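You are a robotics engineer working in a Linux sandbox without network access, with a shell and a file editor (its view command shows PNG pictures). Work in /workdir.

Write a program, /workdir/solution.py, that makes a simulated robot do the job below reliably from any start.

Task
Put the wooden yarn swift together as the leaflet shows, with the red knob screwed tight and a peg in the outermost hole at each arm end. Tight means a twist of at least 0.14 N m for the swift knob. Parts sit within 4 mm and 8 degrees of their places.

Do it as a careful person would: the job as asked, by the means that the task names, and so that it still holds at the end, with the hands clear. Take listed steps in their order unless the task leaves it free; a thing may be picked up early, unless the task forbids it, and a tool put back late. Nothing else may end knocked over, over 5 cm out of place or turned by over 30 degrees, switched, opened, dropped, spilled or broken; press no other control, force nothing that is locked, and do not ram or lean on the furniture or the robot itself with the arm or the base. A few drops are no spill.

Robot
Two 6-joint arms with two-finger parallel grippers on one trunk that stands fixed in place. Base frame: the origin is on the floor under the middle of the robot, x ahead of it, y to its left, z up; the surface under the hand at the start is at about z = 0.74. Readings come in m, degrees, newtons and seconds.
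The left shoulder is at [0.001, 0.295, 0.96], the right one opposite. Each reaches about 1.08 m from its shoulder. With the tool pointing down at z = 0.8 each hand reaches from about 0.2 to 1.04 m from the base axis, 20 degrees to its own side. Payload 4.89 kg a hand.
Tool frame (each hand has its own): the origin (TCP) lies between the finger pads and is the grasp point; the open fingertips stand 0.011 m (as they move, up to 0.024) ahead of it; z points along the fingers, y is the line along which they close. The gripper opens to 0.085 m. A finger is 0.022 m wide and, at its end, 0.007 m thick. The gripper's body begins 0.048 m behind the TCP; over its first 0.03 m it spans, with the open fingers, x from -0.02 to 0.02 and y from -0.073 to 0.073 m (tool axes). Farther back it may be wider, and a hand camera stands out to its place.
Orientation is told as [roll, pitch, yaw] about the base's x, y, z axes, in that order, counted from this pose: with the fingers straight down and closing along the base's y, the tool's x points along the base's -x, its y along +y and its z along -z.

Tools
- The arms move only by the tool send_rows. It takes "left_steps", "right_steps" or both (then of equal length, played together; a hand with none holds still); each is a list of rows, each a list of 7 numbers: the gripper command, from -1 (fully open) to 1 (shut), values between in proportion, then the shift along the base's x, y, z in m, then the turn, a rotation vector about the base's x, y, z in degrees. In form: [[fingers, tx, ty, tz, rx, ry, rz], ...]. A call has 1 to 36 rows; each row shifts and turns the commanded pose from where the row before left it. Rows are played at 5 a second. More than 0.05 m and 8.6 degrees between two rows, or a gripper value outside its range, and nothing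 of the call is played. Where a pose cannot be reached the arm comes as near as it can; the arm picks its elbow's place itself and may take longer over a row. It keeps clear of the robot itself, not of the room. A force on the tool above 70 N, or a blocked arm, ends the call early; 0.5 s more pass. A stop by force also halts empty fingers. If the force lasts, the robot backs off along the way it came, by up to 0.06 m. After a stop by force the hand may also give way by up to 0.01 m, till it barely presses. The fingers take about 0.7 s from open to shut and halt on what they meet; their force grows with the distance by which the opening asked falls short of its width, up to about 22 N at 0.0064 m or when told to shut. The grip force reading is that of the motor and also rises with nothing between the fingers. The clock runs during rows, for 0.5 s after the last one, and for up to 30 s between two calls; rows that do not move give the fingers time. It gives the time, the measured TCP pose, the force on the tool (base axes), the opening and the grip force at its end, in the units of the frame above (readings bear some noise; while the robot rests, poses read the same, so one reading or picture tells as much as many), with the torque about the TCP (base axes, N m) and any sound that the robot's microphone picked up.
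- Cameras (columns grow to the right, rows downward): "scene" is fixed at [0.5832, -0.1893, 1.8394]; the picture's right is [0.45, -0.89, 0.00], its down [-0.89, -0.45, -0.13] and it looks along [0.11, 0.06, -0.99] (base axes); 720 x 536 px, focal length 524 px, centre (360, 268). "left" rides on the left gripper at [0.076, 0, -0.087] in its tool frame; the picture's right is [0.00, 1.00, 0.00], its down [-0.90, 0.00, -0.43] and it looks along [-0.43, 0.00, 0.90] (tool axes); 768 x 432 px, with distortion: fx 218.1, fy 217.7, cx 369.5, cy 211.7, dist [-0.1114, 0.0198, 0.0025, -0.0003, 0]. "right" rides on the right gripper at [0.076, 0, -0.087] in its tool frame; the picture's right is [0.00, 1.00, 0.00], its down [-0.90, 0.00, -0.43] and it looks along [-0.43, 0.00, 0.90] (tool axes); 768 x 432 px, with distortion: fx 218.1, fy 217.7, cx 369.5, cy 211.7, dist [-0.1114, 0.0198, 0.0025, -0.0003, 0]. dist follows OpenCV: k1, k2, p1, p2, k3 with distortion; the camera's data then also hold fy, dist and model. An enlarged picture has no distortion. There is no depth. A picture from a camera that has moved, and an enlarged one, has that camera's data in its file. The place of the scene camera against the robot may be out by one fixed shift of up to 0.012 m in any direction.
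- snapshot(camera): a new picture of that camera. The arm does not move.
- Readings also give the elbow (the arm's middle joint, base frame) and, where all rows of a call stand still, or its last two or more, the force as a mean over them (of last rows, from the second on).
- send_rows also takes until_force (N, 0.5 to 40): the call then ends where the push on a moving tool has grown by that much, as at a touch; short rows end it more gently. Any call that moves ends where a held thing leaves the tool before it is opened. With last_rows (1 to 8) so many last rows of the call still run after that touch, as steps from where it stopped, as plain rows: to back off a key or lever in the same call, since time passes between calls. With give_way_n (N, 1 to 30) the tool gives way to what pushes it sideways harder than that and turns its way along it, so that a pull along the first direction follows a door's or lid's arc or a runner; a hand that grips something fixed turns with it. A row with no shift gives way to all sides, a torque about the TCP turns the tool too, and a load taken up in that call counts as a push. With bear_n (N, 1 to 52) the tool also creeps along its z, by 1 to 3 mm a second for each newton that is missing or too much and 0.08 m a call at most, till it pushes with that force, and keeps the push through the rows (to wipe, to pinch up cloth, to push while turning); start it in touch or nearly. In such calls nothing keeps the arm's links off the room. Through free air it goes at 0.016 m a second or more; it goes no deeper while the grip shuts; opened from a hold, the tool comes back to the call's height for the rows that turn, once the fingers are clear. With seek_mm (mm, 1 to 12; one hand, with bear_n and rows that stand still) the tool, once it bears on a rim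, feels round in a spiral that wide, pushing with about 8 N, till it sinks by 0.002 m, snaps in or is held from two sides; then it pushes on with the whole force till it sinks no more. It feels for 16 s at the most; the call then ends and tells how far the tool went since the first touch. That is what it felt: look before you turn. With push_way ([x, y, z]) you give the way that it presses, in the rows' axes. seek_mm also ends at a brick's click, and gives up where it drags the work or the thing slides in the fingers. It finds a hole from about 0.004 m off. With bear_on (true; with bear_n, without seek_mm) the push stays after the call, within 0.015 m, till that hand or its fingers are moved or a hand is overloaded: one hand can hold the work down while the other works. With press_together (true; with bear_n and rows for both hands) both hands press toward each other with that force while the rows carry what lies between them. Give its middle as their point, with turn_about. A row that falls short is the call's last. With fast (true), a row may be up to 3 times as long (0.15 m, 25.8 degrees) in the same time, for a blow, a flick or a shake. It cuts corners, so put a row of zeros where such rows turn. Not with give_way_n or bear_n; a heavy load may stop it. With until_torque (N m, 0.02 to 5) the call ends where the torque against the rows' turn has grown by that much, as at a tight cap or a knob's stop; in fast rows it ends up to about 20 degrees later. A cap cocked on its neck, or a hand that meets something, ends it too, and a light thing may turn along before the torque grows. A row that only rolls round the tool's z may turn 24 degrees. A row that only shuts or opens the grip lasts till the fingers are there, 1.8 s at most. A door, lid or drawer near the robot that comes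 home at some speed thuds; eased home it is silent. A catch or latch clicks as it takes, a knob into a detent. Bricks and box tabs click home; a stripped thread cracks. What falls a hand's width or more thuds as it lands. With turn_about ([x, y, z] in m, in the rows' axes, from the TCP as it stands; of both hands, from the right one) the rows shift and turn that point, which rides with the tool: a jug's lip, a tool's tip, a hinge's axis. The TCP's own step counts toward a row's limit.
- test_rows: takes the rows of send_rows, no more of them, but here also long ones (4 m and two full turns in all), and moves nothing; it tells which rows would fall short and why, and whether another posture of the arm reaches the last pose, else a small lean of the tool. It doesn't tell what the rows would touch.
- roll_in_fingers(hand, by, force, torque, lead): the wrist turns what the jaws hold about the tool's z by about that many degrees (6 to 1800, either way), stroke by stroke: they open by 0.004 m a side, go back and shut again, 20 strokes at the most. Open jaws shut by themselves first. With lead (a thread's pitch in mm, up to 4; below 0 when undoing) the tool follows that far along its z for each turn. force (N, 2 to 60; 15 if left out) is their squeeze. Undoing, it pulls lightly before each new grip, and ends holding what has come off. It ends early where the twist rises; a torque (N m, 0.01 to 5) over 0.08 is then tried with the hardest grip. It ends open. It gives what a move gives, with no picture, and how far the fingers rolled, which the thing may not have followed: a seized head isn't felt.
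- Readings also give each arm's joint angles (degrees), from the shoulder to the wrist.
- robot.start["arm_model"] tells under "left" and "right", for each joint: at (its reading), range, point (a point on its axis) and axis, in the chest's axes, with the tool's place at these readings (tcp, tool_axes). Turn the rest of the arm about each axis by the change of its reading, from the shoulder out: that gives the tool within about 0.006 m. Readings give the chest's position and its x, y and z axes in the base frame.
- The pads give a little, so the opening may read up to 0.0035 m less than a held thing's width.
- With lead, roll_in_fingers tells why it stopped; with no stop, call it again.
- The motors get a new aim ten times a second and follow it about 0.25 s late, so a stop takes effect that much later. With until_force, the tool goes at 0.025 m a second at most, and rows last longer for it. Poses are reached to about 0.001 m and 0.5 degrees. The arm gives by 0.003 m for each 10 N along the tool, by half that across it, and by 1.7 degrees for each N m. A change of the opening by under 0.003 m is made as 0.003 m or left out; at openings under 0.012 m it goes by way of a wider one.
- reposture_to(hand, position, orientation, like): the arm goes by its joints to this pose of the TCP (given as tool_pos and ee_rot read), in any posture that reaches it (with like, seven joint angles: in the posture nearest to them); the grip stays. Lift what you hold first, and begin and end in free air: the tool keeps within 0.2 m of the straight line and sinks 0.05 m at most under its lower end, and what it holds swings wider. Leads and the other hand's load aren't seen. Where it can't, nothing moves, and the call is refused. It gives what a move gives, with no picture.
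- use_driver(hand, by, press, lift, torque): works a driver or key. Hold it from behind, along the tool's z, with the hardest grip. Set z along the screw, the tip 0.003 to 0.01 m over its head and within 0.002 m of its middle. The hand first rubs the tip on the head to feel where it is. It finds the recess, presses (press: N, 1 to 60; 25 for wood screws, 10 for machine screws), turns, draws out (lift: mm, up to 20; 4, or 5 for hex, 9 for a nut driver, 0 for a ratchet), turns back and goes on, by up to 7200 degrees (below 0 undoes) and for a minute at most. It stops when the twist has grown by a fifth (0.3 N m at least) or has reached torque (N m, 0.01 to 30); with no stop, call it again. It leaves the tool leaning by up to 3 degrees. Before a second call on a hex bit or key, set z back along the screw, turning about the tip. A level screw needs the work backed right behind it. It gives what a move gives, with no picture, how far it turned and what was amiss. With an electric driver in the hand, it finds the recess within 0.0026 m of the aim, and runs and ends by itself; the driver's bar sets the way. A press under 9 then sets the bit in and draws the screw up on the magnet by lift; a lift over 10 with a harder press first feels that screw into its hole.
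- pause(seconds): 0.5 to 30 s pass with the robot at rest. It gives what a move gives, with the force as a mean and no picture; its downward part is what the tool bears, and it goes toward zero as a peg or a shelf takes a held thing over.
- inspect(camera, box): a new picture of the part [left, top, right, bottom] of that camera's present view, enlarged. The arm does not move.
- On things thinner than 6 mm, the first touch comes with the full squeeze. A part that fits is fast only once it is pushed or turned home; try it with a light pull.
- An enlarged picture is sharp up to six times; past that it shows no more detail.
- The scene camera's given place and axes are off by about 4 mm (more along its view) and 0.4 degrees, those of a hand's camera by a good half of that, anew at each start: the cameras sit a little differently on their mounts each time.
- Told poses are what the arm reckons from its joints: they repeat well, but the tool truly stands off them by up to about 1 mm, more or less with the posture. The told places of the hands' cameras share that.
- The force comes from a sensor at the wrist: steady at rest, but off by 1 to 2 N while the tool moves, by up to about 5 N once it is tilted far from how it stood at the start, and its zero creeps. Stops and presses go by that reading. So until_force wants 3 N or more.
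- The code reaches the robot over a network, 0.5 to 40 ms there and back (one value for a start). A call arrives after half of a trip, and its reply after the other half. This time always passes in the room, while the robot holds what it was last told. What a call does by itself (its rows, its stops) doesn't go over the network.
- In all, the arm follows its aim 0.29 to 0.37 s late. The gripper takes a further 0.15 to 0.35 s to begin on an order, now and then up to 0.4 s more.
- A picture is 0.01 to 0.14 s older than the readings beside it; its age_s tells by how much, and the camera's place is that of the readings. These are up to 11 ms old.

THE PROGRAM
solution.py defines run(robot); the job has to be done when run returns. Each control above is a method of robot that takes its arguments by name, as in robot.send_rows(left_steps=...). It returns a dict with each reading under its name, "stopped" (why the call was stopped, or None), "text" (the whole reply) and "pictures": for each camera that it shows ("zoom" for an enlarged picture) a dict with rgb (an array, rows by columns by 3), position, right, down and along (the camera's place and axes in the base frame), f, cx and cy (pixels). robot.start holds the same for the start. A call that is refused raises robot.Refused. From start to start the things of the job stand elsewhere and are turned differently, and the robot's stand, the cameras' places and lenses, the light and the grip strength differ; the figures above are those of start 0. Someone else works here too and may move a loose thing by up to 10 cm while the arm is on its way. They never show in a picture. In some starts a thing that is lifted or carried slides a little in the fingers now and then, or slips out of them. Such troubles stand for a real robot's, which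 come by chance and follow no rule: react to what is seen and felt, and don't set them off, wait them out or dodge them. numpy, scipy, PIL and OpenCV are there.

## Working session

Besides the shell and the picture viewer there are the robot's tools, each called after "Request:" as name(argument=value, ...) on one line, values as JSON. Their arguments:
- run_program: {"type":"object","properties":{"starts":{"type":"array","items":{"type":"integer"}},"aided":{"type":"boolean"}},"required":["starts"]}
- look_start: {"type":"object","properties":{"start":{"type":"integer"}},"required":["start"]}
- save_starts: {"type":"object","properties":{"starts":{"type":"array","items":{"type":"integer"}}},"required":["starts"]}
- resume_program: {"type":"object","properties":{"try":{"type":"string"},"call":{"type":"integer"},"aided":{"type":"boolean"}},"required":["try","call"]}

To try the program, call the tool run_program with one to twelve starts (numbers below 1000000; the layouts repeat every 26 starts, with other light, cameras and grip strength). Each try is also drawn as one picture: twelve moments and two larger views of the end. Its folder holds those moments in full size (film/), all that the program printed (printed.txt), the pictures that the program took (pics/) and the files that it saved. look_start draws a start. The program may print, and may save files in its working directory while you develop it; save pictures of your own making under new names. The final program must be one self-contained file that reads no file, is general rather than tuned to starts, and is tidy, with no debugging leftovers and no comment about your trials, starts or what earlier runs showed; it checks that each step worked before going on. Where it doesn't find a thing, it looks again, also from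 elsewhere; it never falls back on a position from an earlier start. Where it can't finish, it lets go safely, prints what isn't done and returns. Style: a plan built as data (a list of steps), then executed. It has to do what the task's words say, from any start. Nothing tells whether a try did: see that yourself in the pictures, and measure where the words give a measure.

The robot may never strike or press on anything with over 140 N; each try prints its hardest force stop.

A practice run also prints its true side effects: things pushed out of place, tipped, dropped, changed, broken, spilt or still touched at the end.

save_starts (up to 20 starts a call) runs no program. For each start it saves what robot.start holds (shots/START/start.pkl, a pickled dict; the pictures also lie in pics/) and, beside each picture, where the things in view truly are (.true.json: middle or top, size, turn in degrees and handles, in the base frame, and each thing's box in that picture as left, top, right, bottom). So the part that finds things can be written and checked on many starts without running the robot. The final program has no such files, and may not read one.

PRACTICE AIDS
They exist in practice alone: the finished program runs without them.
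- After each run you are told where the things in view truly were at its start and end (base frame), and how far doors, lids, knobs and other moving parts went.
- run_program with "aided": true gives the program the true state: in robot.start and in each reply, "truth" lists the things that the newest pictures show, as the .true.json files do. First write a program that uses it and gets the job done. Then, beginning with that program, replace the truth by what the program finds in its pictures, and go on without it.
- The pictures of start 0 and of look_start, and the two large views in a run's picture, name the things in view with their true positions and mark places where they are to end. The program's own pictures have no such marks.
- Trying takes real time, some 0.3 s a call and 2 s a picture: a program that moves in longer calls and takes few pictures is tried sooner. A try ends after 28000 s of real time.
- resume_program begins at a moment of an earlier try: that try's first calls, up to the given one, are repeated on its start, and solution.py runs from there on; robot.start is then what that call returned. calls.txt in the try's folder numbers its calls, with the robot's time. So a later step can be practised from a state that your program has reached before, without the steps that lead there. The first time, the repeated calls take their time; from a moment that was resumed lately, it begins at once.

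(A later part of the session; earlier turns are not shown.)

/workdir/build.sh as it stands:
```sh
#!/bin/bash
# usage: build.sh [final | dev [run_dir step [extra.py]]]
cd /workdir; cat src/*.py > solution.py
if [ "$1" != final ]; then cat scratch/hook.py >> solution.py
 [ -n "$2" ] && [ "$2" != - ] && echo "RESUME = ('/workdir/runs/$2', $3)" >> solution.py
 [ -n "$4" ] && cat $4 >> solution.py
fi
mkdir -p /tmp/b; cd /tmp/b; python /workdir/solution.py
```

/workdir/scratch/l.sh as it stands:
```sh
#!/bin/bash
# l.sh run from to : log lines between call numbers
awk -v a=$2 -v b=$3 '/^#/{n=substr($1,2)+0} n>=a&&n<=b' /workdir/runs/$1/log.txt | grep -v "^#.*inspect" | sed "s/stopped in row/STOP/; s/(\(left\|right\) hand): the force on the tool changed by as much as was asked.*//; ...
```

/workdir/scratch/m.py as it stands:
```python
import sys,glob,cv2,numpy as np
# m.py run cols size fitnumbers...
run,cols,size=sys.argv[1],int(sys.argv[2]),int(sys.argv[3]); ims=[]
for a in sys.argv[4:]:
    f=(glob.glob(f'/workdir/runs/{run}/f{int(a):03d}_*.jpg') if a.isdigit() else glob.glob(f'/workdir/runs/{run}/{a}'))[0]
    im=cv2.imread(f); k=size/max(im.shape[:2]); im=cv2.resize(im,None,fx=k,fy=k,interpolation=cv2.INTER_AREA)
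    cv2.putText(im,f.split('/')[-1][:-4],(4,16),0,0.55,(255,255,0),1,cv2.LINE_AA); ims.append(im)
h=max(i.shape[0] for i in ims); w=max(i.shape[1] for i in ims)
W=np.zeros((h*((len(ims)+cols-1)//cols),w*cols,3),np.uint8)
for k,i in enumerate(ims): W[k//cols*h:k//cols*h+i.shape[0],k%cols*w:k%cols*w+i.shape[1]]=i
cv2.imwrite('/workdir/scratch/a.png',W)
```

View /workdir/runs/038_start4/film.png

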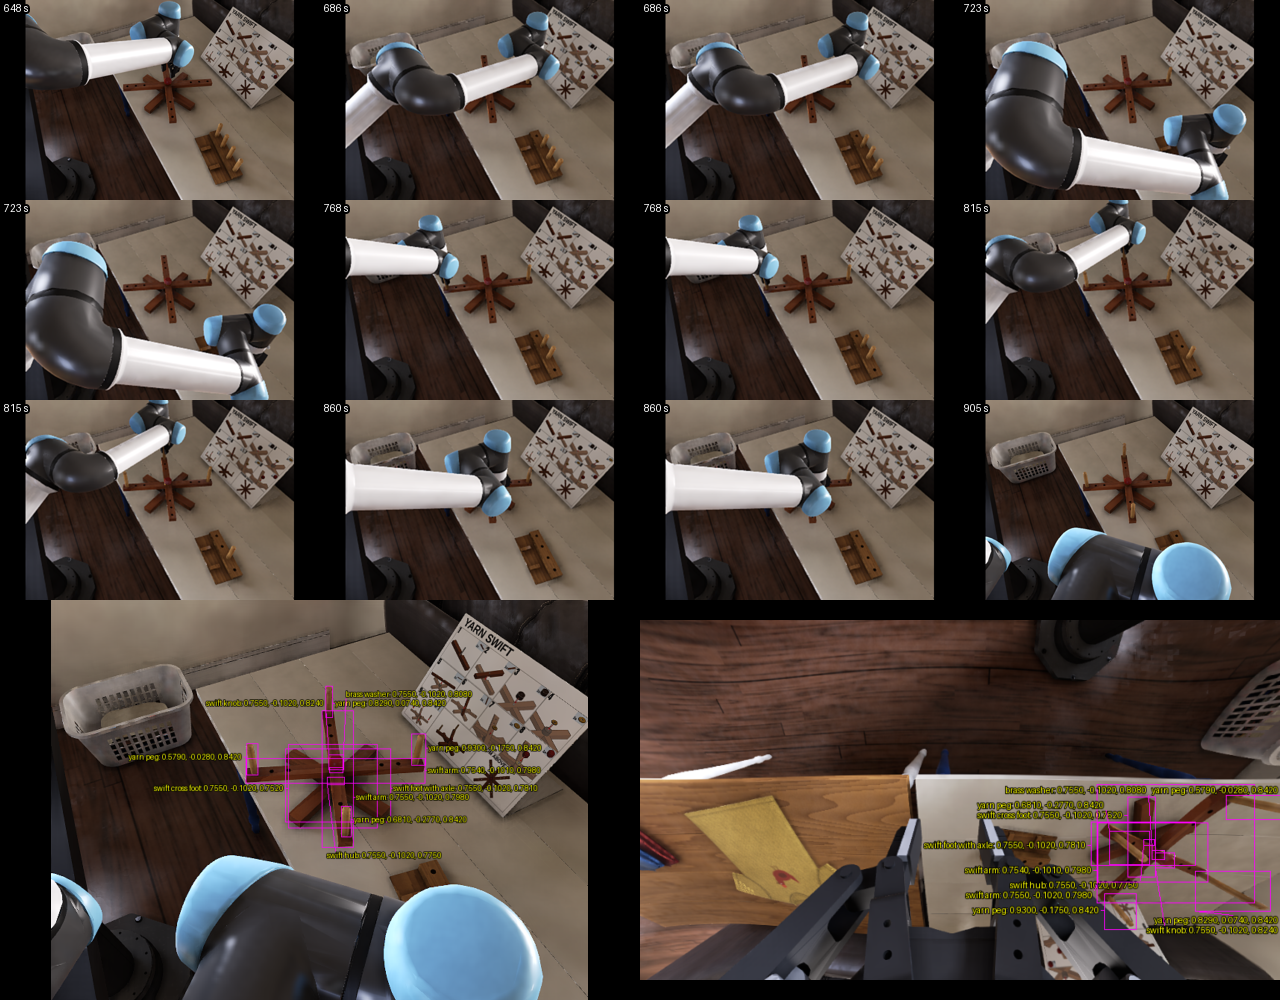

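```bash
cd /workdir; ./build.sh dev; df -h /workdir | tail -1
```

```text
/dev/vda        252G  2.7G   79G   4% /
```

Request:
run_program(starts=[0,1,2,3,5,6,7,8,9,10,11,12])

```text
start 0: the program ran to its end; ended at 908 s after 325 calls; force stops 0; side effects: none; picture: runs/039_start0/film.png
truly, at the start (base frame, m): 
truly, at the end (base frame, m): swift foot with axle middle [0.745, -0.111, 0.781], turned -114.0 degrees; swift cross foot middle [0.745, -0.111, 0.752], turned 156.0 degrees; swift hub middle [0.744, -0.111, 0.775], turned -105.0 degrees; swift arm middle [0.744, -0.11, 0.798], turned 113.0 degrees; swift arm middle [0.744, -0.111, 0.798], turned -158.0 degrees; yarn peg middle [0.92, -0.038, 0.842], turned -21.0 degrees; yarn peg middle [0.671, 0.065, 0.842], turned -41.0 degrees; yarn peg middle [0.818, -0.286, 0.842], turned -28.0 degrees; yarn peg middle [0.568, -0.183, 0.842], turned -18.0 degrees; brass washer middle [0.744, -0.111, 0.787], turned -73.0 degrees; brass washer middle [0.744, -0.11, 0.808], turned -75.0 degrees; swift knob middle [0.745, -0.111, 0.824], turned 66.0 degrees
   LOWER left 20.7 of 34 LOWER_ARM
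   WRENCH 0.22
   TWIST True left -13.2
   TWIST True left -13.3
   TWIST True left -12.5
   TWIST True left -12.3
== end 17 (call 322, t 899.3, real 1786)

start 1: the program ran to its end; ended at 936 s after 327 calls; force stops 0; side effects: none; picture: runs/039_start1/film.png
truly, at the start (base frame, m): 
truly, at the end (base frame, m): swift foot with axle middle [0.718, -0.144, 0.781], turned 132.0 degrees; swift cross foot middle [0.718, -0.144, 0.752], turned -138.0 degrees; swift hub middle [0.719, -0.143, 0.775], turned 23.0 degrees; swift arm middle [0.718, -0.144, 0.798], turned 177.0 degrees; swift arm middle [0.718, -0.144, 0.798], turned 87.0 degrees; yarn peg middle [0.908, -0.155, 0.843], turned -34.0 degrees; yarn peg middle [0.708, -0.335, 0.843], turned -81.0 degrees; yarn peg middle [0.728, 0.046, 0.842], turned -3.0 degrees; yarn peg middle [0.528, -0.134, 0.842], turned -13.0 degrees; brass washer middle [0.719, -0.144, 0.787], turned -78.0 degrees; brass washer middle [0.718, -0.144, 0.808], turned -78.0 degrees; swift knob middle [0.718, -0.144, 0.824], turned -94.0 degrees
   LOWER left 57.1 of 71 CROSS_FOOT
   LOWER left 58.1 of 59 SPACER
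   WRENCH 0.20
   TWIST True left -12.3
   TWIST True left -13.1
   TWIST True left -13.5
   TWIST True left -13.9
== end 17 (call 324, t 929.7, real 1766)

start 2: the program ran to its end; ended at 885 s after 320 calls; force stops 0; side effects: none; picture: runs/039_start2/film.png
truly, at the start (base frame, m): 
truly, at the end (base frame, m): swift foot with axle middle [0.716, -0.118, 0.781], turned 130.0 degrees; swift cross foot middle [0.716, -0.118, 0.752], turned 42.0 degrees; swift hub middle [0.716, -0.119, 0.775], turned -11.0 degrees; swift arm middle [0.716, -0.119, 0.798], turned -2.0 degrees; swift arm middle [0.716, -0.119, 0.798], turned 88.0 degrees; yarn peg middle [0.906, -0.125, 0.842], turned -35.0 degrees; yarn peg middle [0.709, -0.31, 0.843], turned -81.0 degrees; yarn peg middle [0.722, 0.071, 0.843], turned -3.0 degrees; yarn peg middle [0.525, -0.112, 0.842], turned -12.0 degrees; brass washer middle [0.715, -0.118, 0.787], turned -78.0 degrees; brass washer middle [0.716, -0.119, 0.808], turned -76.0 degrees; swift knob middle [0.716, -0.118, 0.824], turned 143.0 degrees
   WRENCH 0.20
   TWIST True left -13.7
   TWIST True left -12.2
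   TWIST True left -13.9
   TWIST True left -13.7
== end 17 (call 317, t 878.9, real 1728)

start 3: the program ran to its end; ended at 874 s after 322 calls; force stops 0; side effects: none; picture: runs/039_start3/film.png
truly, at the start (base frame, m): 
truly, at the end (base frame, m): swift foot with axle middle [0.743, -0.136, 0.781], turned -45.0 degrees; swift cross foot middle [0.743, -0.136, 0.752], turned -135.0 degrees; swift hub middle [0.743, -0.136, 0.775], turned -156.0 degrees; swift arm middle [0.742, -0.136, 0.798], turned 0.0 degrees; swift arm middle [0.742, -0.137, 0.798], turned 90.0 degrees; yarn peg middle [0.933, -0.136, 0.842], turned -22.0 degrees; yarn peg middle [0.743, 0.054, 0.843], turned -30.0 degrees; yarn peg middle [0.743, -0.327, 0.842], turned -30.0 degrees; yarn peg middle [0.552, -0.137, 0.842], turned -10.0 degrees; brass washer middle [0.743, -0.137, 0.787], turned -75.0 degrees; brass washer middle [0.743, -0.137, 0.808], turned -75.0 degrees; swift knob middle [0.743, -0.136, 0.824], turned 18.0 degrees
   WRENCH 0.19
   TWIST True left -12.8
   TWIST True left -12.9
   TWIST True left -13.6
   TWIST True left -13.7
== end 17 (call 319, t 865.8, real 1732)

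start 5: the program ran to its end; ended at 917 s after 323 calls; force stops 0; side effects: none; picture: runs/039_start5/film.png
truly, at the start (base frame, m): 
truly, at the end (base frame, m): swift foot with axle middle [0.735, -0.083, 0.781], turned -60.0 degrees; swift cross foot middle [0.735, -0.083, 0.752], turned 31.0 degrees; swift hub middle [0.735, -0.082, 0.775], turned 31.0 degrees; swift arm middle [0.734, -0.083, 0.798], turned 165.0 degrees; swift arm middle [0.735, -0.083, 0.798], turned 75.0 degrees; yarn peg middle [0.919, -0.131, 0.842], turned -30.0 degrees; yarn peg middle [0.783, 0.101, 0.842], turned -19.0 degrees; yarn peg middle [0.687, -0.267, 0.842], turned -71.0 degrees; yarn peg middle [0.55, -0.035, 0.842], turned -19.0 degrees; brass washer middle [0.736, -0.083, 0.787], turned -57.0 degrees; brass washer middle [0.735, -0.084, 0.808], turned -88.0 degrees; swift knob middle [0.735, -0.083, 0.824], turned -117.0 degrees
   LOWER left 56.4 of 71 CROSS_FOOT
   WRENCH 0.22
   TWIST True left -14.3
   TWIST True left -14.1
   TWIST True left -14.8
   TWIST True left -13.8
== end 17 (call 320, t 910.5, real 1840)

start 6: the program ran to its end; ended at 970 s after 346 calls; force stops 0; side effects: none; picture: runs/039_start6/film.png
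truly, at the start (base frame, m): 
truly, at the end (base frame, m): swift foot with axle middle [0.742, -0.002, 0.781], turned -91.0 degrees; swift cross foot middle [0.742, -0.002, 0.752], turned 0.0 degrees; swift hub middle [0.743, -0.001, 0.775], turned 117.0 degrees; swift arm middle [0.743, -0.001, 0.798], turned -44.0 degrees; swift arm middle [0.743, -0.001, 0.798], turned 46.0 degrees; yarn peg middle [0.876, 0.135, 0.842], turned -10.0 degrees; yarn peg middle [0.61, -0.137, 0.843], turned -55.0 degrees; yarn peg middle [0.607, 0.132, 0.843], turned 6.0 degrees; yarn peg middle [0.879, -0.134, 0.843], turned -25.0 degrees; brass washer middle [0.743, -0.001, 0.787], turned -71.0 degrees; brass washer middle [0.743, -0.001, 0.808], turned -79.0 degrees; swift knob middle [0.742, -0.002, 0.824], turned 133.0 degrees
   LOWER left 56.7 of 71 CROSS_FOOT
   LOWER left 12.6 of 71 CROSS_FOOT
   LOWER left 11.2 of 25 UPPER_ARM
   WRENCH 0.22
   TWIST True left -13.0
   TWIST True left -12.2
   TWIST True left -11.3
   TWIST True left -12.6
== end 17 (call 343, t 962.4, real 1906)

start 7: the program ran to its end; ended at 911 s after 341 calls; force stops 0; side effects: none; picture: runs/039_start7/film.png
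truly, at the start (base frame, m): 
truly, at the end (base frame, m): swift foot with axle middle [0.746, -0.107, 0.781], turned 120.0 degrees; swift cross foot middle [0.746, -0.106, 0.752], turned -150.0 degrees; swift hub middle [0.746, -0.106, 0.775], turned 107.0 degrees; swift arm middle [0.746, -0.107, 0.798], turned 164.0 degrees; swift arm middle [0.746, -0.107, 0.798], turned 74.0 degrees; yarn peg middle [0.929, -0.158, 0.843], turned -27.0 degrees; yarn peg middle [0.797, 0.076, 0.842], turned -18.0 degrees; yarn peg middle [0.694, -0.29, 0.842], turned -56.0 degrees; yarn peg middle [0.563, -0.055, 0.842], turned -6.0 degrees; brass washer middle [0.746, -0.106, 0.787], turned -80.0 degrees; brass washer middle [0.746, -0.107, 0.808], turned -79.0 degrees; swift knob middle [0.746, -0.107, 0.824], turned 168.0 degrees
Trouble: the spacer did not slide along
== RECOVER call 48 t 104.2
Trouble: the spacer did not slide along
== RECOVER call 71 t 153.0
   LOWER left 56.5 of 71 CROSS_FOOT
   WRENCH 0.21
   TWIST True left -12.2
   TWIST True left -12.2
   TWIST True left -13.4
   TWIST True left -12.8
== end 17 (call 338, t 904.6, real 1790)

start 8: the program ran to its end; ended at 926 s after 336 calls; force stops 0; side effects: none; picture: runs/039_start8/film.png
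truly, at the start (base frame, m): 
truly, at the end (base frame, m): swift foot with axle middle [0.804, -0.009, 0.781], turned 136.0 degrees; swift cross foot middle [0.804, -0.009, 0.752], turned 46.0 degrees; swift hub middle [0.803, -0.009, 0.775], turned -145.0 degrees; swift arm middle [0.804, -0.009, 0.798], turned -179.0 degrees; swift arm middle [0.804, -0.009, 0.798], turned 92.0 degrees; yarn peg middle [0.799, 0.181, 0.842], turned -61.0 degrees; yarn peg middle [0.809, -0.2, 0.843], turned -127.0 degrees; yarn peg middle [0.614, -0.014, 0.842], turned -116.0 degrees; yarn peg middle [0.995, -0.005, 0.842], turned -99.0 degrees; brass washer middle [0.804, -0.009, 0.808], turned -73.0 degrees; brass washer middle [0.803, -0.009, 0.787], turned -74.0 degrees; swift knob middle [0.804, -0.009, 0.824], turned -117.0 degrees
   LOWER left 56.7 of 71 CROSS_FOOT
   WRENCH 0.21
   TWIST True left -12.2
   TWIST True left -12.3
   TWIST True left -13.8
   TWIST True left -13.4
== end 17 (call 333, t 917.4, real 1681)

start 9: the program ran to its end; ended at 44 s after 24 calls; force stops 0; side effects: none; picture: runs/039_start9/film.png
truly, at the start (base frame, m): 
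truly, at the end (base frame, m): 
FAILED in step 0 call 24: <run_path>.Stuck: the pin foot is nowhere to be seen

start 10: the program ran to its end; ended at 919 s after 322 calls; force stops 0; side effects: none; picture: runs/039_start10/film.png
truly, at the start (base frame, m): 
truly, at the end (base frame, m): swift foot with axle middle [0.717, -0.101, 0.781], turned 135.0 degrees; swift cross foot middle [0.718, -0.1, 0.752], turned -135.0 degrees; swift hub middle [0.717, -0.101, 0.775], turned 125.0 degrees; swift arm middle [0.717, -0.101, 0.798], turned -1.0 degrees; swift arm middle [0.717, -0.101, 0.798], turned 90.0 degrees; yarn peg middle [0.908, -0.103, 0.842], turned -34.0 degrees; yarn peg middle [0.716, -0.292, 0.842], turned -61.0 degrees; yarn peg middle [0.719, 0.089, 0.842], turned -1.0 degrees; yarn peg middle [0.527, -0.1, 0.842], turned -11.0 degrees; brass washer middle [0.718, -0.101, 0.787], turned -76.0 degrees; brass washer middle [0.717, -0.101, 0.808], turned -75.0 degrees; swift knob middle [0.717, -0.101, 0.824], turned -99.0 degrees; peg block middle [0.749, -0.515, 0.751], turned -76.0 degrees
   LOWER left 11.2 of 25 UPPER_ARM
   WRENCH 0.20
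   TWIST True left -13.4
   TWIST True left -13.1
   TWIST True left -14.0
   TWIST True left -13.2
== end 17 (call 319, t 912.1, real 1860)

start 11: the program ran to its end; ended at 892 s after 321 calls; force stops 0; side effects: none; picture: runs/039_start11/film.png
truly, at the start (base frame, m): 
truly, at the end (base frame, m): swift foot with axle middle [0.752, -0.089, 0.781], turned -91.0 degrees; swift cross foot middle [0.752, -0.088, 0.752], turned 179.0 degrees; swift hub middle [0.753, -0.089, 0.775], turned 121.0 degrees; swift arm middle [0.752, -0.089, 0.798], turned -46.0 degrees; swift arm middle [0.753, -0.089, 0.798], turned 44.0 degrees; yarn peg middle [0.889, 0.043, 0.843], turned -19.0 degrees; yarn peg middle [0.62, 0.048, 0.842], turned -38.0 degrees; yarn peg middle [0.885, -0.225, 0.842], turned -26.0 degrees; yarn peg middle [0.615, -0.221, 0.842], turned -27.0 degrees; brass washer middle [0.753, -0.089, 0.787], turned -71.0 degrees; brass washer middle [0.753, -0.089, 0.808], turned -71.0 degrees; swift knob middle [0.752, -0.089, 0.824], turned -61.0 degrees
   LOWER left 19.7 of 34 LOWER_ARM
   WRENCH 0.20
   TWIST True left -13.3
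   TWIST True left -13.1
   TWIST True left -12.3
   TWIST True left -13.3
== end 17 (call 318, t 884.1, real 1786)

start 12: the program ran to its end; ended at 1018 s after 359 calls; force stops 0; side effects: none; picture: runs/039_start12/film.png
truly, at the start (base frame, m): 
truly, at the end (base frame, m): swift foot with axle middle [0.787, 0.029, 0.781], turned 131.0 degrees; swift cross foot middle [0.787, 0.029, 0.752], turned 42.0 degrees; swift hub middle [0.787, 0.029, 0.775], turned 96.0 degrees; swift arm middle [0.787, 0.029, 0.798], turned 178.0 degrees; swift arm middle [0.787, 0.03, 0.798], turned 88.0 degrees; yarn peg middle [0.597, 0.036, 0.842], turned -122.0 degrees; yarn peg middle [0.78, -0.16, 0.842], turned -82.0 degrees; yarn peg middle [0.794, 0.219, 0.843], turned -111.0 degrees; yarn peg middle [0.977, 0.022, 0.843], turned -92.0 degrees; brass washer middle [0.787, 0.03, 0.808], turned -69.0 degrees; swift knob middle [0.787, 0.029, 0.824], turned 122.0 degrees
   LOWER left 56.9 of 71 CROSS_FOOT
Trouble: the knob is not where it was
== RECOVER call 220 t 503.8
   WRENCH 0.21
   TWIST True left -12.1
   TWIST True left -13.0
   TWIST True left -12.9
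   TWIST True left -11.2
== end 17 (call 356, t 1010.5, real 1789)
```

```bash
cd /workdir; scratch/l.sh 039_start9 0 30 200 | cut -c1-200
```

```text
== 0 find the parts (call 0, t 0, real 0)
#1 t4.0 l 16r d[-60.4 530.9 7.3] -> [500.5 519. 1049.8] [0.0, 0.0, 0.0] w85.2 F[0.0, 0.3, -0.2] T[-0.05, 0.0, 0.0] e110.1
 TEXT 
#2 t7.5 l 14r d[219.9 -380.3 46.3] -> [720.2 139. 1095.6] [-0.1, -9.9, 0.3] w85.2 F[-0.7, 0.8, 0.2] T[-0.15, -0.1, -0.03] e69.7
#3 t10.3 r 10r d[154.6 170.5 37.2] -> [720.1 -399.9 1096.7] [-0.1, -9.9, -0.1] w85.2 F[0.0, 0.3, -0.5] T[-0.05, -0.03, 0.03] e81.5
#4 snapshot left 
#5 snapshot right 
 fit1 LEAFLET #4 [1071.8 -69.2 739.8] yaw 1.1 sl 0.0 d[1. 0.8 -0.2] score 0.47 body:0.47
 fit2 LEAFLET #0 [1071.6 -75.9 740. ] yaw 0.3 sl 0.0 d[0.7 -1.9 -0. ] score 0.40 body:0.40
 fit3 LEAFLET #4 [1095.4 -331.6 743.7] yaw 3.7 sl 0.0 d[8.6 1.3 3.7] score 0.55 body:0.55
 fit4 LEAFLET #0 [1102.4 -344.1 740.1] yaw 5.1 sl 0.0 d[1.6 0.1 0.1] score 0.31 body:0.31
 fit5 LEAFLET #4 [1071. -18.5 739.7] yaw 1.1 sl 0.0 d[-0.2 0.3 -0.3] score 0.59 body:0.59
 fit6 LEAFLET #0 [1071.2 -29.2 740.2] yaw 0.2 sl 0.0 d[1.8 -0.3 0.2] score 0.56 body:0.56
 fit7 LEAFLET #4 [929.6 -109. 740.4] yaw 5.0 sl 0.0 d[0.6 1.5 0.4] score 0.18 body:0.18
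 fit8 LEAFLET #0 [935.8 -126.4 740.2] yaw 2.5 sl 0.0 d[1.4 1.5 0.2] score 0.22 body:0.22
 fit9 LEAFLET #4 [983.2 -413.5 739.9] yaw 11.7 sl 0.0 d[2. 1.1 -0.1] score 0.18 body:0.18
 fit10 LEAFLET #0 [967.3 -418.6 740. ] yaw 11.5 sl 0.0 d[0.9 -0.4 0. ] score 0.17 body:0.17
 fit11 LEAFLET #4 [913. -32.9 739.8] yaw 3.2 sl 0.0 d[-0.7 0.3 -0.2] score 0.16 body:0.16
 fit12 LEAFLET #0 [929.4 -27. 740.2] yaw 6.1 sl 0.0 d[1.4 0.6 0.2] score 0.12 body:0.12
 fit13 LEAFLET #4 [1089.4 -165. 739.6] yaw 6.8 sl 0.0 d[-1.4 0.1 -0.4] score 0.53 body:0.53
 fit14 LEAFLET #0 [1093. -165.5 740. ] yaw 10.1 sl 0.0 d[-0.7 1.2 -0. ] score 0.28 body:0.28
 fit15 LEAFLET #4 [1108.9 -322.7 739. ] yaw -2.0 sl 0.0 d[1.8 -1.3 -1. ] score 1.00 body:1.00
 fit16 LEAFLET #0 [1118.5 -323.7 740.2] yaw -3.1 sl 0.0 d[0.9 1.1 0.2] score 1.00 body:1.00
 fit17 RACK #5 [913.3 -590.7 740.6] yaw -36.0 sl 0.0 d[-1.1 0.7 0.6] score 0.86 end:0.97 lip:1.00 notch:0.45 side:1.00
 fit18 RACK #6 [914. -589.8 742.1] yaw -36.0 sl 0.0 d[-1. 0.7 1.6] score 0.86 end:0.64 lip:1.00 notch:0.82 side:1.00
 fit19 LOWER_ARM #4 [735.2 34.7 740.7] yaw 97.0 sl 0.0 d[0.6 -1.3 0.7] score 0.91 end:1.00 hole:1.00 lip:1.00 notch:0.61 side:0.82 sockets:1.00
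 fit20 LOWER_ARM #7 [735.8 35.4 741.3] yaw 97.1 sl 0.0 d[0. 0.3 0.6] score 0.98 hole:1.00 lip:0.95 notch:0.94 side:1.00 sockets:1.00
 LIPS 0.95
 fit21 UPPER_ARM #5 [701.3 -441.1 741.1] yaw 88.2 sl 0.0 d[-1.1 2.4 1.1] score 0.98 end:1.00 hole:1.00 notch:0.92 side:1.00 sockets:1.00
 fit22 UPPER_ARM #8 [701.4 -440.4 742.5] yaw 88.2 sl 0.0 d[-0.2 0. 1.4] score 0.97 hole:1.00 notch:0.89 side:1.00 sockets:1.00
 LIPS 0.06
 fit23 CROSS_FOOT #5 [936.6 -315.6 740.4] yaw 159.1 sl 0.0 d[-1.2 1.1 0.4] score 0.70 end:0.63 hole:0.74 notch:0.65 side:0.79
 fit24 CROSS_FOOT #9 [939.9 -315.2 740.6] yaw 159.3 sl 0.0 d[0.4 -0.2 0.1] score 0.65 hole:0.38 notch:0.67 side:0.90
 LIPS 0.11
 fit25 PIN_FOOT #4 [1035.5 19.1 739.8] yaw 90.7 sl 0.0 d[-1.5 1.4 -0.2] score 0.60 end:1.00 lip:0.16 notch:0.53 pin:0.29 side:1.00
 fit26 PIN_FOOT #10 [1036.4 19.9 740.4] yaw 91.0 sl 0.0 d[-0.5 -0.1 0.6] score 0.49 end:1.00 lip:0.05 notch:0.33 pin:0.08 side:0.96
 LIPS 0.05
 fit27 KNOB #4 [881.1 134.7 739.8] yaw 0.0 sl 0.0 d[0.6 -0.3 -0.2] score 0.91 body:0.91
 fit28 KNOB #11 [882.3 135.7 739.9] yaw 0.0 sl 0.0 d[-0.3 -0.2 0.2] score 0.78 body:0.78
 fit29 SPACER #4 [899.8 -104.2 742.1] yaw 0.0 sl 0.0 d[-2.2 -1.2 2.1] score 0.97 body:0.95 hole:1.00
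 fit30 SPACER #12 [902.8 -104.3 742.3] yaw 0.0 sl 0.0 d[-0.2 0.2 0.2] score 0.94 body:0.88 hole:1.00
#13 t25.3 l 14r d[-219.9 380.3 -46.3] -> [500.5 519. 1049.9] [-0.1, -0.1, -0.1] w85.2 F[-0.4, 0.4, -0.1] T[-0.06, -0.09, 0.0] e110.2
#14 t28.5 r 12r d[-219.8 -280.6 -46.7] -> [499.7 -680.9 1050.5] [0.3, 0.0, 0.0] w85.2 F[0.0, 0.5, -0.4] T[-0.06, 0.02, 0.01] e101.8
#15 t32.0 l 14r d[281.3 -318.3 6.3] -> [781.2 201. 1056.1] [-0.1, -10.0, -25.0] w85.2 F[-0.6, 0.9, 0.7] T[-0.11, -0.07, -0.02] e67.5
#16 t35.2 r 12r d[281.2 218.5 6.7] -> [780.2 -462.2 1056.3] [0.0, -9.9, 25.0] w85.2 F[-0.2, 0.6, -0.5] T[-0.11, -0.03, 0.02] e73.0
#17 snapshot left 
#18 snapshot right 
 fit31 PIN_FOOT #17 [1034.5 18.9 739.9] yaw 90.8 sl 0.0 d[-0.5 1.4 -0.1] score 0.62 end:0.98 lip:0.43 notch:0.43 pin:0.30 side:0.97
 fit32 PIN_FOOT #19 [1035.8 19.5 740.8] yaw 90.9 sl 0.0 d[-0.7 0.2 0.8] score 0.48 end:0.96 lip:0.07 notch:0.33 pin:0.07 side:0.96
 LIPS 0.07
#20 t39.9 l 11r d[-36.8 -121.3 -30. ] -> [744.5 80.2 1026.3] [0.0, -10.1, 19.9] w85.2 F[0.3, 1.2, 0.6] T[-0.17, 0.06, -0.02] e65.3
#21 t42.8 r 11r d[-36.6 121.3 -30. ] -> [744.5 -341.4 1026.6] [-0.1, -9.8, -19.9] w85.2 F[0.6, -0.2, -0.7] T[0.0, 0.07, 0.03] e82.9
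#22 snapshot left 
#23 snapshot right 
 fit33 PIN_FOOT #22 [1035.7 19.6 739.8] yaw 90.8 sl 0.0 d[-0.8 1.6 -0.2] score 0.68 end:1.00 lip:0.12 notch:0.67 pin:0.60 side:0.98
 fit34 PIN_FOOT #24 [1037. 20.6 740.1] yaw 91.0 sl 0.0 d[-0.2 0.2 0.4] score 0.43 lip:0.06 notch:0.48 pin:0.19 side:0.99
 LIPS 0.06
Traceback (most recent call last):
 File "solution.py", line 1898, in run
 w.carry_out(action, details)
 ~~~~~~~~~~~^^^^^^^^^^^^^^^^^
 File "solution.py", line 1647, in carry_out
 return action(self, *details)
 File "solution.py", line 1302, in survey
 raise Stuck(f"the {wanted[0].name} is nowhere to be seen")
<run_path>.Stuck: the pin foot is nowhere to be seen

FAILED in step 0 call 24: <run_path>.Stuck: the pin foot is nowhere to be seen
```

```bash
cd /workdir; scratch/l.sh 039_start7 36 95 200 | grep -v "fit.*\(ARM\|FOOT\|RACK\|KNOB\)"
```

```text
#37 t69.5 r 11r d[40.5 -33.4 -24.3] -> [833. -357.9 802.9] [-0.1, 24.9, 90.6] w85.3 F[-0.6, -0.1, 0.5] T[0.01, -0.07, 0.05] e67.4
 CALIB [0.7 -0.7 -1.8] [-0.13, -0.1, 0.05] bar [709.5 -389.2 740.6] yaw 90.7 sl 0.0 [0.84, 0.9, 0.9, 0.9, 1.0, 0.96]
== 2 gather the parts (call 38, t 69.5, real 96)
 GRIP 0.0s ('left', 'pin foot', 'cost', 0.0, (0.3), 'open', 50, '[791.9 38.4 766. ] yaw 99.3 sl 0.0')
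 GRIP 0.1s ('left', 'cross foot', 'cost', 0.0, (1.5), 'open', 50, '[877.8 49.7 766. ] yaw 87.5 sl 0.0')
 GRIP 0.0s ('right', 'lower arm', 'cost', 0.0, (0.3), 'open', 44, '[621.5 41.9 766.7] yaw -89.5 sl 0.0')
 GRIP 0.0s ('right', 'upper arm', 'cost', 0.0, (0.4), 'open', 44, '[710.1 -424.6 766.7] yaw 90.8 sl 0.0')
 GRIP 0.1s None
#39 t77.9 r 20r d[-334.2 -322.3 247.7] -> [498.9 -680. 1050.4] [0.1, 0.2, 0.1] w85.3 F[-0.1, 0.5, -0.2] T[-0.06, 0.0, 0.0] e102.0
#40 t85.2 l 31r d[555.8 -457.6 -239.9] -> [1057.2 64.1 810.6] [0.0, 55.0, 150.2] w72.5 F[-0.9, 0.7, -1.2] T[-0.22, -0.24, -0.08] e24.3
 fit55 SPACER #41 [1060.9 56.7 740.6] yaw 0.0 sl 0.0 d[0.1 0.2 0.6] score 0.93 body:0.86 hole:1.00
#42 t87.1 l 6r d[-8.3 -0.5 -9.7] -> [1049. 64.1 801.7] [0.0, 55.1, 150.1] w11.6 F[-1.0, 0.8, -0.9] T[-0.21, -0.24, -0.07] e28.4
#43 t90.7 l 15r d[0. 0. -21.8] uf4.0 -> [1048.8 64. 785. ] [0.0, 55.1, 150.1] w11.6 F[-0.7, 0.5, -0.1] T[-0.19, -0.21, -0.05] STOP 15 
#44 t98.5 l 36r d[-107. 127.5 0. ] {'bear_n': 8.1, 'push_way': [0, 0, -1]} -> [943. 192. 762.8] [-0.1, 55.9, 150.0] w11.6 F[1.6, -3.2, 7.4] T[-0.32, -0.38, -0.08] e71.9
#45 t100.9 l 9r d[-35.6 40.5 22.2] {'bear_n': 8.1, 'push_way': [0, 0, -1]} -> [908.5 232.5 762.8] [0.1, 55.2, 149.9] w11.6 F[3.1, -4.4, 8.5] T[-0.28, -0.44, -0.07] e81.3
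#46 t103.0 l 7r d[0. 0. 45.] -> [906.8 234.2 802.2] [0.1, 54.4, 149.9] w85.3 F[-0.5, 0.7, -1.3] T[-0.21, -0.24, -0.11] e83.4
#47 t104.2 l 3r d[1.7 -1.7 5.6] -> [908.8 232. 808.1] [0.4, 55.0, 150.2] w85.3 F[-0.6, 0.6, -1.2] T[-0.2, -0.23, -0.09] e83.1
 fit56 SPACER #48 [932.5 236.5 740. ] yaw 60.0 sl 0.0 d[2.6 0. 0. ] score 0.03 body:0.05 hole:0.00
Trouble: the spacer did not slide along
== RECOVER call 48 t 104.2
#49 t105.1 l 1r d[0. 0. 0.] -> [908.7 232. 808. ] [0.5, 55.0, 150.3] w85.3 F[-0.4, 0.6, -1.4] T[-0.21, -0.22, -0.1] e83.1
#50 t106.0 r 1r d[0. 0. 0.] -> [498.9 -680. 1050.4] [0.0, 0.2, 0.1] w85.3 F[-0.1, 0.0, -0.4] T[0.0, 0.0, -0.01] e102.0
#51 t112.9 l 31r d[-188.9 -92.9 289.6] -> [719.3 140.3 1097.1] [0.0, -10.0, 0.2] w85.3 F[0.3, 0.2, 0.4] T[-0.04, 0.04, -0.05] e69.9
#52 t115.9 r 12r d[219.8 279.8 46.9] -> [719. -399.8 1097.5] [0.2, -9.8, 0.4] w85.3 F[-0.1, 0.0, 0.1] T[-0.02, 0.01, -0.01] e81.5
#53 snapshot left 
#54 snapshot right 
 LIPS 0.59
 LIPS 0.18
 LIPS 0.12
 LIPS 0.79
 fit69 SPACER #53 [914.7 244.3 740.1] yaw 60.0 sl 0.0 d[0.3 -0.1 0.1] score 0.05 body:0.10 hole:0.00
 fit70 SPACER #53 [1032.8 83.1 739.9] yaw 0.0 sl 0.0 d[0.5 0.6 -0.1] score 0.85 body:0.98 hole:0.71
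 fit71 SPACER #61 [1034. 84.4 740.7] yaw 0.0 sl 0.0 d[-1. -0.1 0.9] score 0.91 body:0.99 hole:0.83
 GRIP 0.0s ('left', 'pin foot', 'cost', 0.0, (0.3), 'open', 50, '[788.8 39.4 766. ] yaw 99.1 sl 0.0')
 GRIP 0.1s ('left', 'cross foot', 'cost', 0.0, (1.2), 'open', 50, '[875.6 50.6 766. ] yaw 87.3 sl 0.0')
 GRIP 0.0s ('right', 'lower arm', 'cost', 0.0, (0.3), 'open', 44, '[619.5 42.7 766.7] yaw -89.6 sl 0.0')
 GRIP 0.0s ('right', 'upper arm', 'cost', 0.0, (0.4), 'open', 44, '[709.7 -424.6 766.7] yaw 90.7 sl 0.0')
 GRIP 0.1s ('left', 'spacer', 'cost', 2.9, (1.6), 'open', 56, '[1026.3 88.8 766.8] yaw 150.0 sl 35.0')
#62 t128.5 r 12r d[-219.8 -279.8 -46.9] -> [498.7 -680.1 1050.5] [0.1, 0.1, 0.3] w85.3 F[-0.1, 0.2, 0.1] T[-0.01, 0.0, -0.01] e102.0
#63 t135.2 l 28r d[307. -49. -284.5] -> [1026.4 92. 811.2] [0.4, 44.8, 140.5] w72.5 F[-0.3, 0.5, -0.8] T[-0.19, -0.16, -0.06] e36.0
 fit72 SPACER #64 [1033.5 84.7 741. ] yaw 0.0 sl 0.0 d[-0.4 0.4 1. ] score 0.99 body:0.98 hole:1.00
#65 t137.1 l 6r d[-0.2 -1.1 -8.2] -> [1026.2 91.6 803.1] [0.4, 44.8, 140.5] w12.5 F[-0.5, 0.2, -1.0] T[-0.15, -0.2, -0.01] e35.7
#66 t138.9 l 6r d[-0. -0.7 -0.1] -> [1026.3 90.4 802.9] [0.4, 44.9, 140.5] w12.5 F[-0.7, 0.0, -1.0] T[-0.13, -0.22, 0.02] e35.6
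#67 t142.3 l 14r d[0. 0. -20.9] uf4.0 -> [1026.6 90.6 787. ] [0.3, 44.9, 140.4] w12.5 F[-0.5, 0.1, -0.7] T[-0.17, -0.23, -0.01] STOP 14 
#68 t150.1 l 36r d[-105.5 125.7 0. ] {'bear_n': 8.0, 'push_way': [0, 0, -1]} -> [921.7 214.8 765. ] [0.1, 45.7, 140.1] w11.9 F[3.3, -5.1, 8.5] T[-0.26, -0.37, -0.05] e75.0
#69 t150.9 l 1r d[-4.4 6. 22. ] {'bear_n': 8.0, 'push_way': [0, 0, -1]} -> [916. 222.8 777.8] [0.3, 43.8, 140.7] w12.5 F[-0.5, -0.2, -0.7] T[-0.1, -0.18, -0.01] e76.6
#70 t153.0 l 7r d[0. 0. 45.] -> [915.7 222.7 822.9] [0.2, 43.9, 140.7] w85.3 F[-0.3, -0.3, -1.1] T[-0.1, -0.18, 0.0] e77.4
 fit73 SPACER #71 [935. 233.5 740. ] yaw 50.0 sl 0.0 d[1.7 -0. -0. ] score 0.07 body:0.14 hole:0.00
Trouble: the spacer did not slide along
== RECOVER call 71 t 153.0
#72 t153.9 l 1r d[0. 0. 0.] -> [915.7 222.7 822.8] [0.2, 43.9, 140.7] w85.3 F[-0.6, -0.1, -1.2] T[-0.14, -0.21, -0.01] e77.4
#73 t154.7 r 1r d[0. 0. 0.] -> [498.7 -680.1 1050.5] [0.1, 0.1, 0.3] w85.3 F[0.3, -0.4, -0.1] T[0.07, 0.05, -0.01] e102.0
#74 t161.0 l 28r d[-196.4 -83.2 274.6] -> [718.9 138.8 1097. ] [-0.2, -9.8, -0.1] w85.3 F[-0.2, 0.3, 0.0] T[-0.05, -0.03, -0.02] e69.8
#75 t164.1 r 12r d[219.8 279.8 46.9] -> [718.8 -399.6 1097.8] [0.0, -9.8, 0.0] w85.3 F[-0.5, -0.1, -0.4] T[0.0, -0.06, 0.0] e81.5
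#76 snapshot left 
#77 snapshot right 
 LIPS 0.64
 LIPS 0.13
 LIPS 0.15
 LIPS 0.71
 fit86 SPACER #76 [918.4 204.5 740. ] yaw 50.0 sl 0.0 d[-0.2 -0. -0. ] score 0.06 body:0.12 hole:0.00
 fit87 SPACER #76 [997.5 122.9 739.8] yaw 0.0 sl 0.0 d[0.2 0.4 -0.2] score 0.89 body:0.96 hole:0.83
 fit88 SPACER #84 [998.3 124.1 740.6] yaw 0.0 sl 0.0 d[-0.5 0. 0.8] score 0.93 body:0.99 hole:0.88
 GRIP 0.0s ('left', 'pin foot', 'cost', 0.0, (0.3), 'open', 50, '[788.8 39.3 766. ] yaw 99.2 sl 0.0')
 GRIP 0.0s ('left', 'cross foot', 'cost', 0.0, (1.1), 'open', 50, '[875.4 50.7 766. ] yaw 87.3 sl 0.0')
 GRIP 0.0s ('right', 'lower arm', 'cost', 0.0, (0.3), 'open', 44, '[619.4 42.7 766.7] yaw -89.6 sl 0.0')
 GRIP 0.0s ('right', 'upper arm', 'cost', 0.0, (0.4), 'open', 44, '[709.8 -424.3 766.7] yaw 90.7 sl 0.0')
 GRIP 0.1s ('left', 'spacer', 'cost', 2.2, (0.0), 'open', 56, '[992. 125.2 767. ] yaw 170.0 sl 26.0')
 GRIP 0.0s ('right', 'knob', 'cost', 0.0, (0.0), 'open', 48, '[679. 119.3 769.2] yaw -150.0 sl 0.0')
== 3 make room (call 84, t 164.1, real 209)
== 4 set out the foot with the pin (call 84, t 164.1, real 210)
 GRIP 0.0s ('left', 'pin foot', 'cost', 0.0, (0.3), 'open', 50, '[788.8 39.3 766. ] yaw 99.2 sl 0.0')
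 GRIP 0.0s ('left', 'pin foot', 'cost', 0.0, (0.3), 'open', 50, '[777.2 111.3 766. ] yaw 99.2 sl 0.0')
#85 t176.6 r 12r d[-219.8 -279.8 -46.9] -> [498.2 -680.6 1050.4] [0.2, 0.1, 0.4] w85.3 F[-0.2, 0.2, 0.0] T[-0.01, -0.02, -0.02] e102.0
#86 t180.9 l 16r d[57.6 -28.3 -285.6] -> [776.6 110.2 811.4] [0.0, 0.1, -81.0] w66.4 F[-0.3, 0.1, 0.4] T[-0.02, -0.05, 0.0] e68.4
#88 t182.9 l 6r d[-1.1 1.5 -9.6] -> [775.4 111.2 801.6] [0.0, 0.1, -80.4] w50.5 F[0.4, 0.0, 0.3] T[0.0, 0.06, 0.01] e69.1
#89 t185.6 l 10r d[0. 0. -34.8] uf5 -> [775.6 111.3 766. ] [0.0, 0.1, -80.4] w50.5 F[0.3, 0.1, 0.4] T[-0.01, 0.04, 0.0] e70.0
#90 t187.4 l 1r d[0. 0. 0.] -> [775.5 111.3 766.1] [0.0, 0.1, -80.4] w36.0 F[-0.4, 0.0, 1.0] T[0.02, 0.01, 0.04] e70.0
#91 t188.8 l 4r d[0. 0. 15.] -> [775.5 111.4 781.6] [0.0, 0.2, -80.5] w36.0 F[0.2, 0.0, -1.6] T[0.08, 0.03, -0.03] e69.6
#92 t192.2 l 13r d[-49.5 -186.3 19.3] -> [725.3 -75.3 801. ] [0.1, 0.1, -60.2] w36.0 F[0.1, 0.3, -1.4] T[0.04, 0.05, 0.0] e55.4
 HOLD True [-37.6 0.1 25.3] [0.1 -0.2 0.3]
#94 t193.6 l 3r d[-0.1 -0.5 0.1] -> [725.3 -75.3 801.3] [0.1, 0.2, -59.7] w36.0 F[0.0, 0.9, -1.8] T[-0.06, 0.04, -0.01] e55.2
#95 t195.7 l 7r d[0. 0. -27.] uf4.0 -> [726. -75.2 773.5] [0.1, 0.2, -59.7] w36.0 F[-0.1, 0.4, -1.2] T[0.01, 0.02, 0.0] e55.9
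```

```bash
cd /workdir; python scratch/m.py 039_start9 3 640 26 32 34 24 20 18; cp scratch/a.png scratch/b.png; for r in runs/039_start*; do echo $r; awk '/^== 2 /{p=1} /^== 3 /{p=0} p' $r/log.txt | grep -v GRIP | grep -A5 "bear_n" | grep "bear_n\|fit" | cut -c1-210; done
```

```text
runs/039_start0
#46 t99.7 send l 17r d[-38.3  32.1   0. ] {'bear_n': 9.8, 'push_way': [0, 0, -1]} -> [917.9 164.6 784.8] [-0.1, -18.6, 0.3] w61.6 F[3.5, -2.5, 9.7] T[-0.07, 0.07, -0.04]   e57.7
   fit54 CROSS_FOOT #49 [914.  163.9 740.1] yaw -89.8 sl 0.0 d[-0.4 -0.1  0.1] score 0.87 hole:0.67 notch:0.95 side:1.00
runs/039_start1
#45 t100.2 send l 24r d[-77.9  45.    0. ] {'bear_n': 7.4, 'push_way': [0, 0, -1]} -> [913.3 162.3 785.1] [0.0, -32.6, 2.2] w61.2 F[2.2, -1.0, 7.1] T[0.11, -0.26, -0.01]   e69.1
   fit56 CROSS_FOOT #48 [915.1 158.6 740.2] yaw -88.2 sl 0.0 d[ 0.3 -0.6  0.2] score 0.86 hole:0.73 notch:0.91 side:0.95
runs/039_start10
runs/039_start11
runs/039_start12
#50 t116.1 send l 36r d[-57.5 157.9   0. ] {'bear_n': 9.3, 'push_way': [0, 0, -1]} -> [976.8 234.6 784.4] [0.0, 45.7, 154.8] w60.9 F[2.3, -2.4, 9.5] T[-0.37, -0.11, -0.23]   e65.6
#51 t119.2 send l 12r d[-23.8  71.    0.1] {'bear_n': 9.3, 'push_way': [0, 0, -1]} -> [952.8 305.9 784.6] [0.1, 44.9, 154.8] w60.9 F[1.4, -1.7, 9.9] T[-0.3, -0.14, -0.23]   e73.5
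   fit60 CROSS_FOOT #54 [959.  300.  740.2] yaw 65.1 sl 0.0 d[ 0.3 -0.8  0.2] score 0.92 hole:0.83 side:1.00
runs/039_start2
runs/039_start3
#45 t98.6 send l 25r d[-64.3  76.6   0. ] {'bear_n': 9.9, 'push_way': [0, 0, -1]} -> [894.   99.8 786.5] [-0.2, -32.3, -3.9] w55.1 F[-0.6, 0.6, 10.9] T[-0.09, 0.17, -0.08]   e68.8
   fit56 CROSS_FOOT #48 [894.8 100.6 739.9] yaw -93.1 sl 0.0 d[ 0.2  0.4 -0.1] score 0.87 hole:0.66 notch:0.96 side:0.98
runs/039_start5
runs/039_start6
#47 t96.8 send r 13r d[-19.3 -23.    0. ] {'bear_n': 8.7, 'push_way': [0, 0, -1]} -> [ 939.6 -263.8  784.6] [0.0, -18.4, -2.7] w60.9 F[3.6, 2.7, 8.0] T[0.1, 0.05, 0.01]   e58.3
   fit58 PIN_FOOT #50 [ 934.8 -263.9  739.1] yaw -80.1 sl 0.0 d[ 0.4  0.1 -0.9] score 0.89 lip:0.73 notch:0.88 pin:0.95 side:1.00
#56 t121.6 send l 20r d[-60.6  35.    0. ] {'bear_n': 9.6, 'push_way': [0, 0, -1]} -> [912.  150.6 784.8] [-0.1, -18.3, -10.8] w61.2 F[2.4, -2.1, 8.3] T[-0.08, -0.21, 0.06]   e58.5
   fit60 CROSS_FOOT #59 [909.2 144.6 739.9] yaw -110.2 sl 0.0 d[ 1.1 -0.6 -0.1] score 0.87 hole:0.69 notch:0.95 side:0.98
runs/039_start7
#44 t98.5 send l 36r d[-107.   127.5    0. ] {'bear_n': 8.1, 'push_way': [0, 0, -1]} -> [943.  192.  762.8] [-0.1, 55.9, 150.0] w11.6 F[1.6, -3.2, 7.4] T[-0.32, -0.38, -0.08]   e71.9
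#45 t100.9 send l 9r d[-35.6  40.5  22.2] {'bear_n': 8.1, 'push_way': [0, 0, -1]} -> [908.5 232.5 762.8] [0.1, 55.2, 149.9] w11.6 F[3.1, -4.4, 8.5] T[-0.28, -0.44, -0.07]   e81.3
   fit56 SPACER #48 [932.5 236.5 740. ] yaw 60.0 sl 0.0 d[2.6 0.  0. ] score 0.03 body:0.05 hole:0.00
#68 t150.1 send l 36r d[-105.5  125.7    0. ] {'bear_n': 8.0, 'push_way': [0, 0, -1]} -> [921.7 214.8 765. ] [0.1, 45.7, 140.1] w11.9 F[3.3, -5.1, 8.5] T[-0.26, -0.37, -0.05]   e75.0
#69 t150.9 send l 1r d[-4.4  6.  22. ] {'bear_n': 8.0, 'push_way': [0, 0, -1]} -> [916.  222.8 777.8] [0.3, 43.8, 140.7] w12.5 F[-0.5, -0.2, -0.7] T[-0.1, -0.18, -0.01]   e76.6
   fit73 SPACER #71 [935.  233.5 740. ] yaw 50.0 sl 0.0 d[ 1.7 -0.  -0. ] score 0.07 body:0.14 hole:0.00
runs/039_start8
#44 t100.0 send l 36r d[-57.5 157.9   0. ] {'bear_n': 7.9, 'push_way': [0, 0, -1]} -> [955.2 252.5 785.2] [-0.2, -32.4, -17.3] w60.8 F[3.1, -3.0, 5.8] T[-0.11, -0.08, -0.04]   e66.0
#45 t102.0 send l 7r d[-13.8  42.    0.3] {'bear_n': 7.9, 'push_way': [0, 0, -1]} -> [941.3 295.  785.1] [-0.2, -32.0, -17.3] w60.8 F[1.1, -1.8, 8.6] T[-0.09, 0.0, -0.05]   e70.8
   fit68 CROSS_FOOT #48 [943.  290.7 739.6] yaw -106.3 sl 0.0 d[ 0.5  0.3 -0.4] score 0.85 hole:0.70 notch:0.96 side:0.90
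runs/039_start9
```

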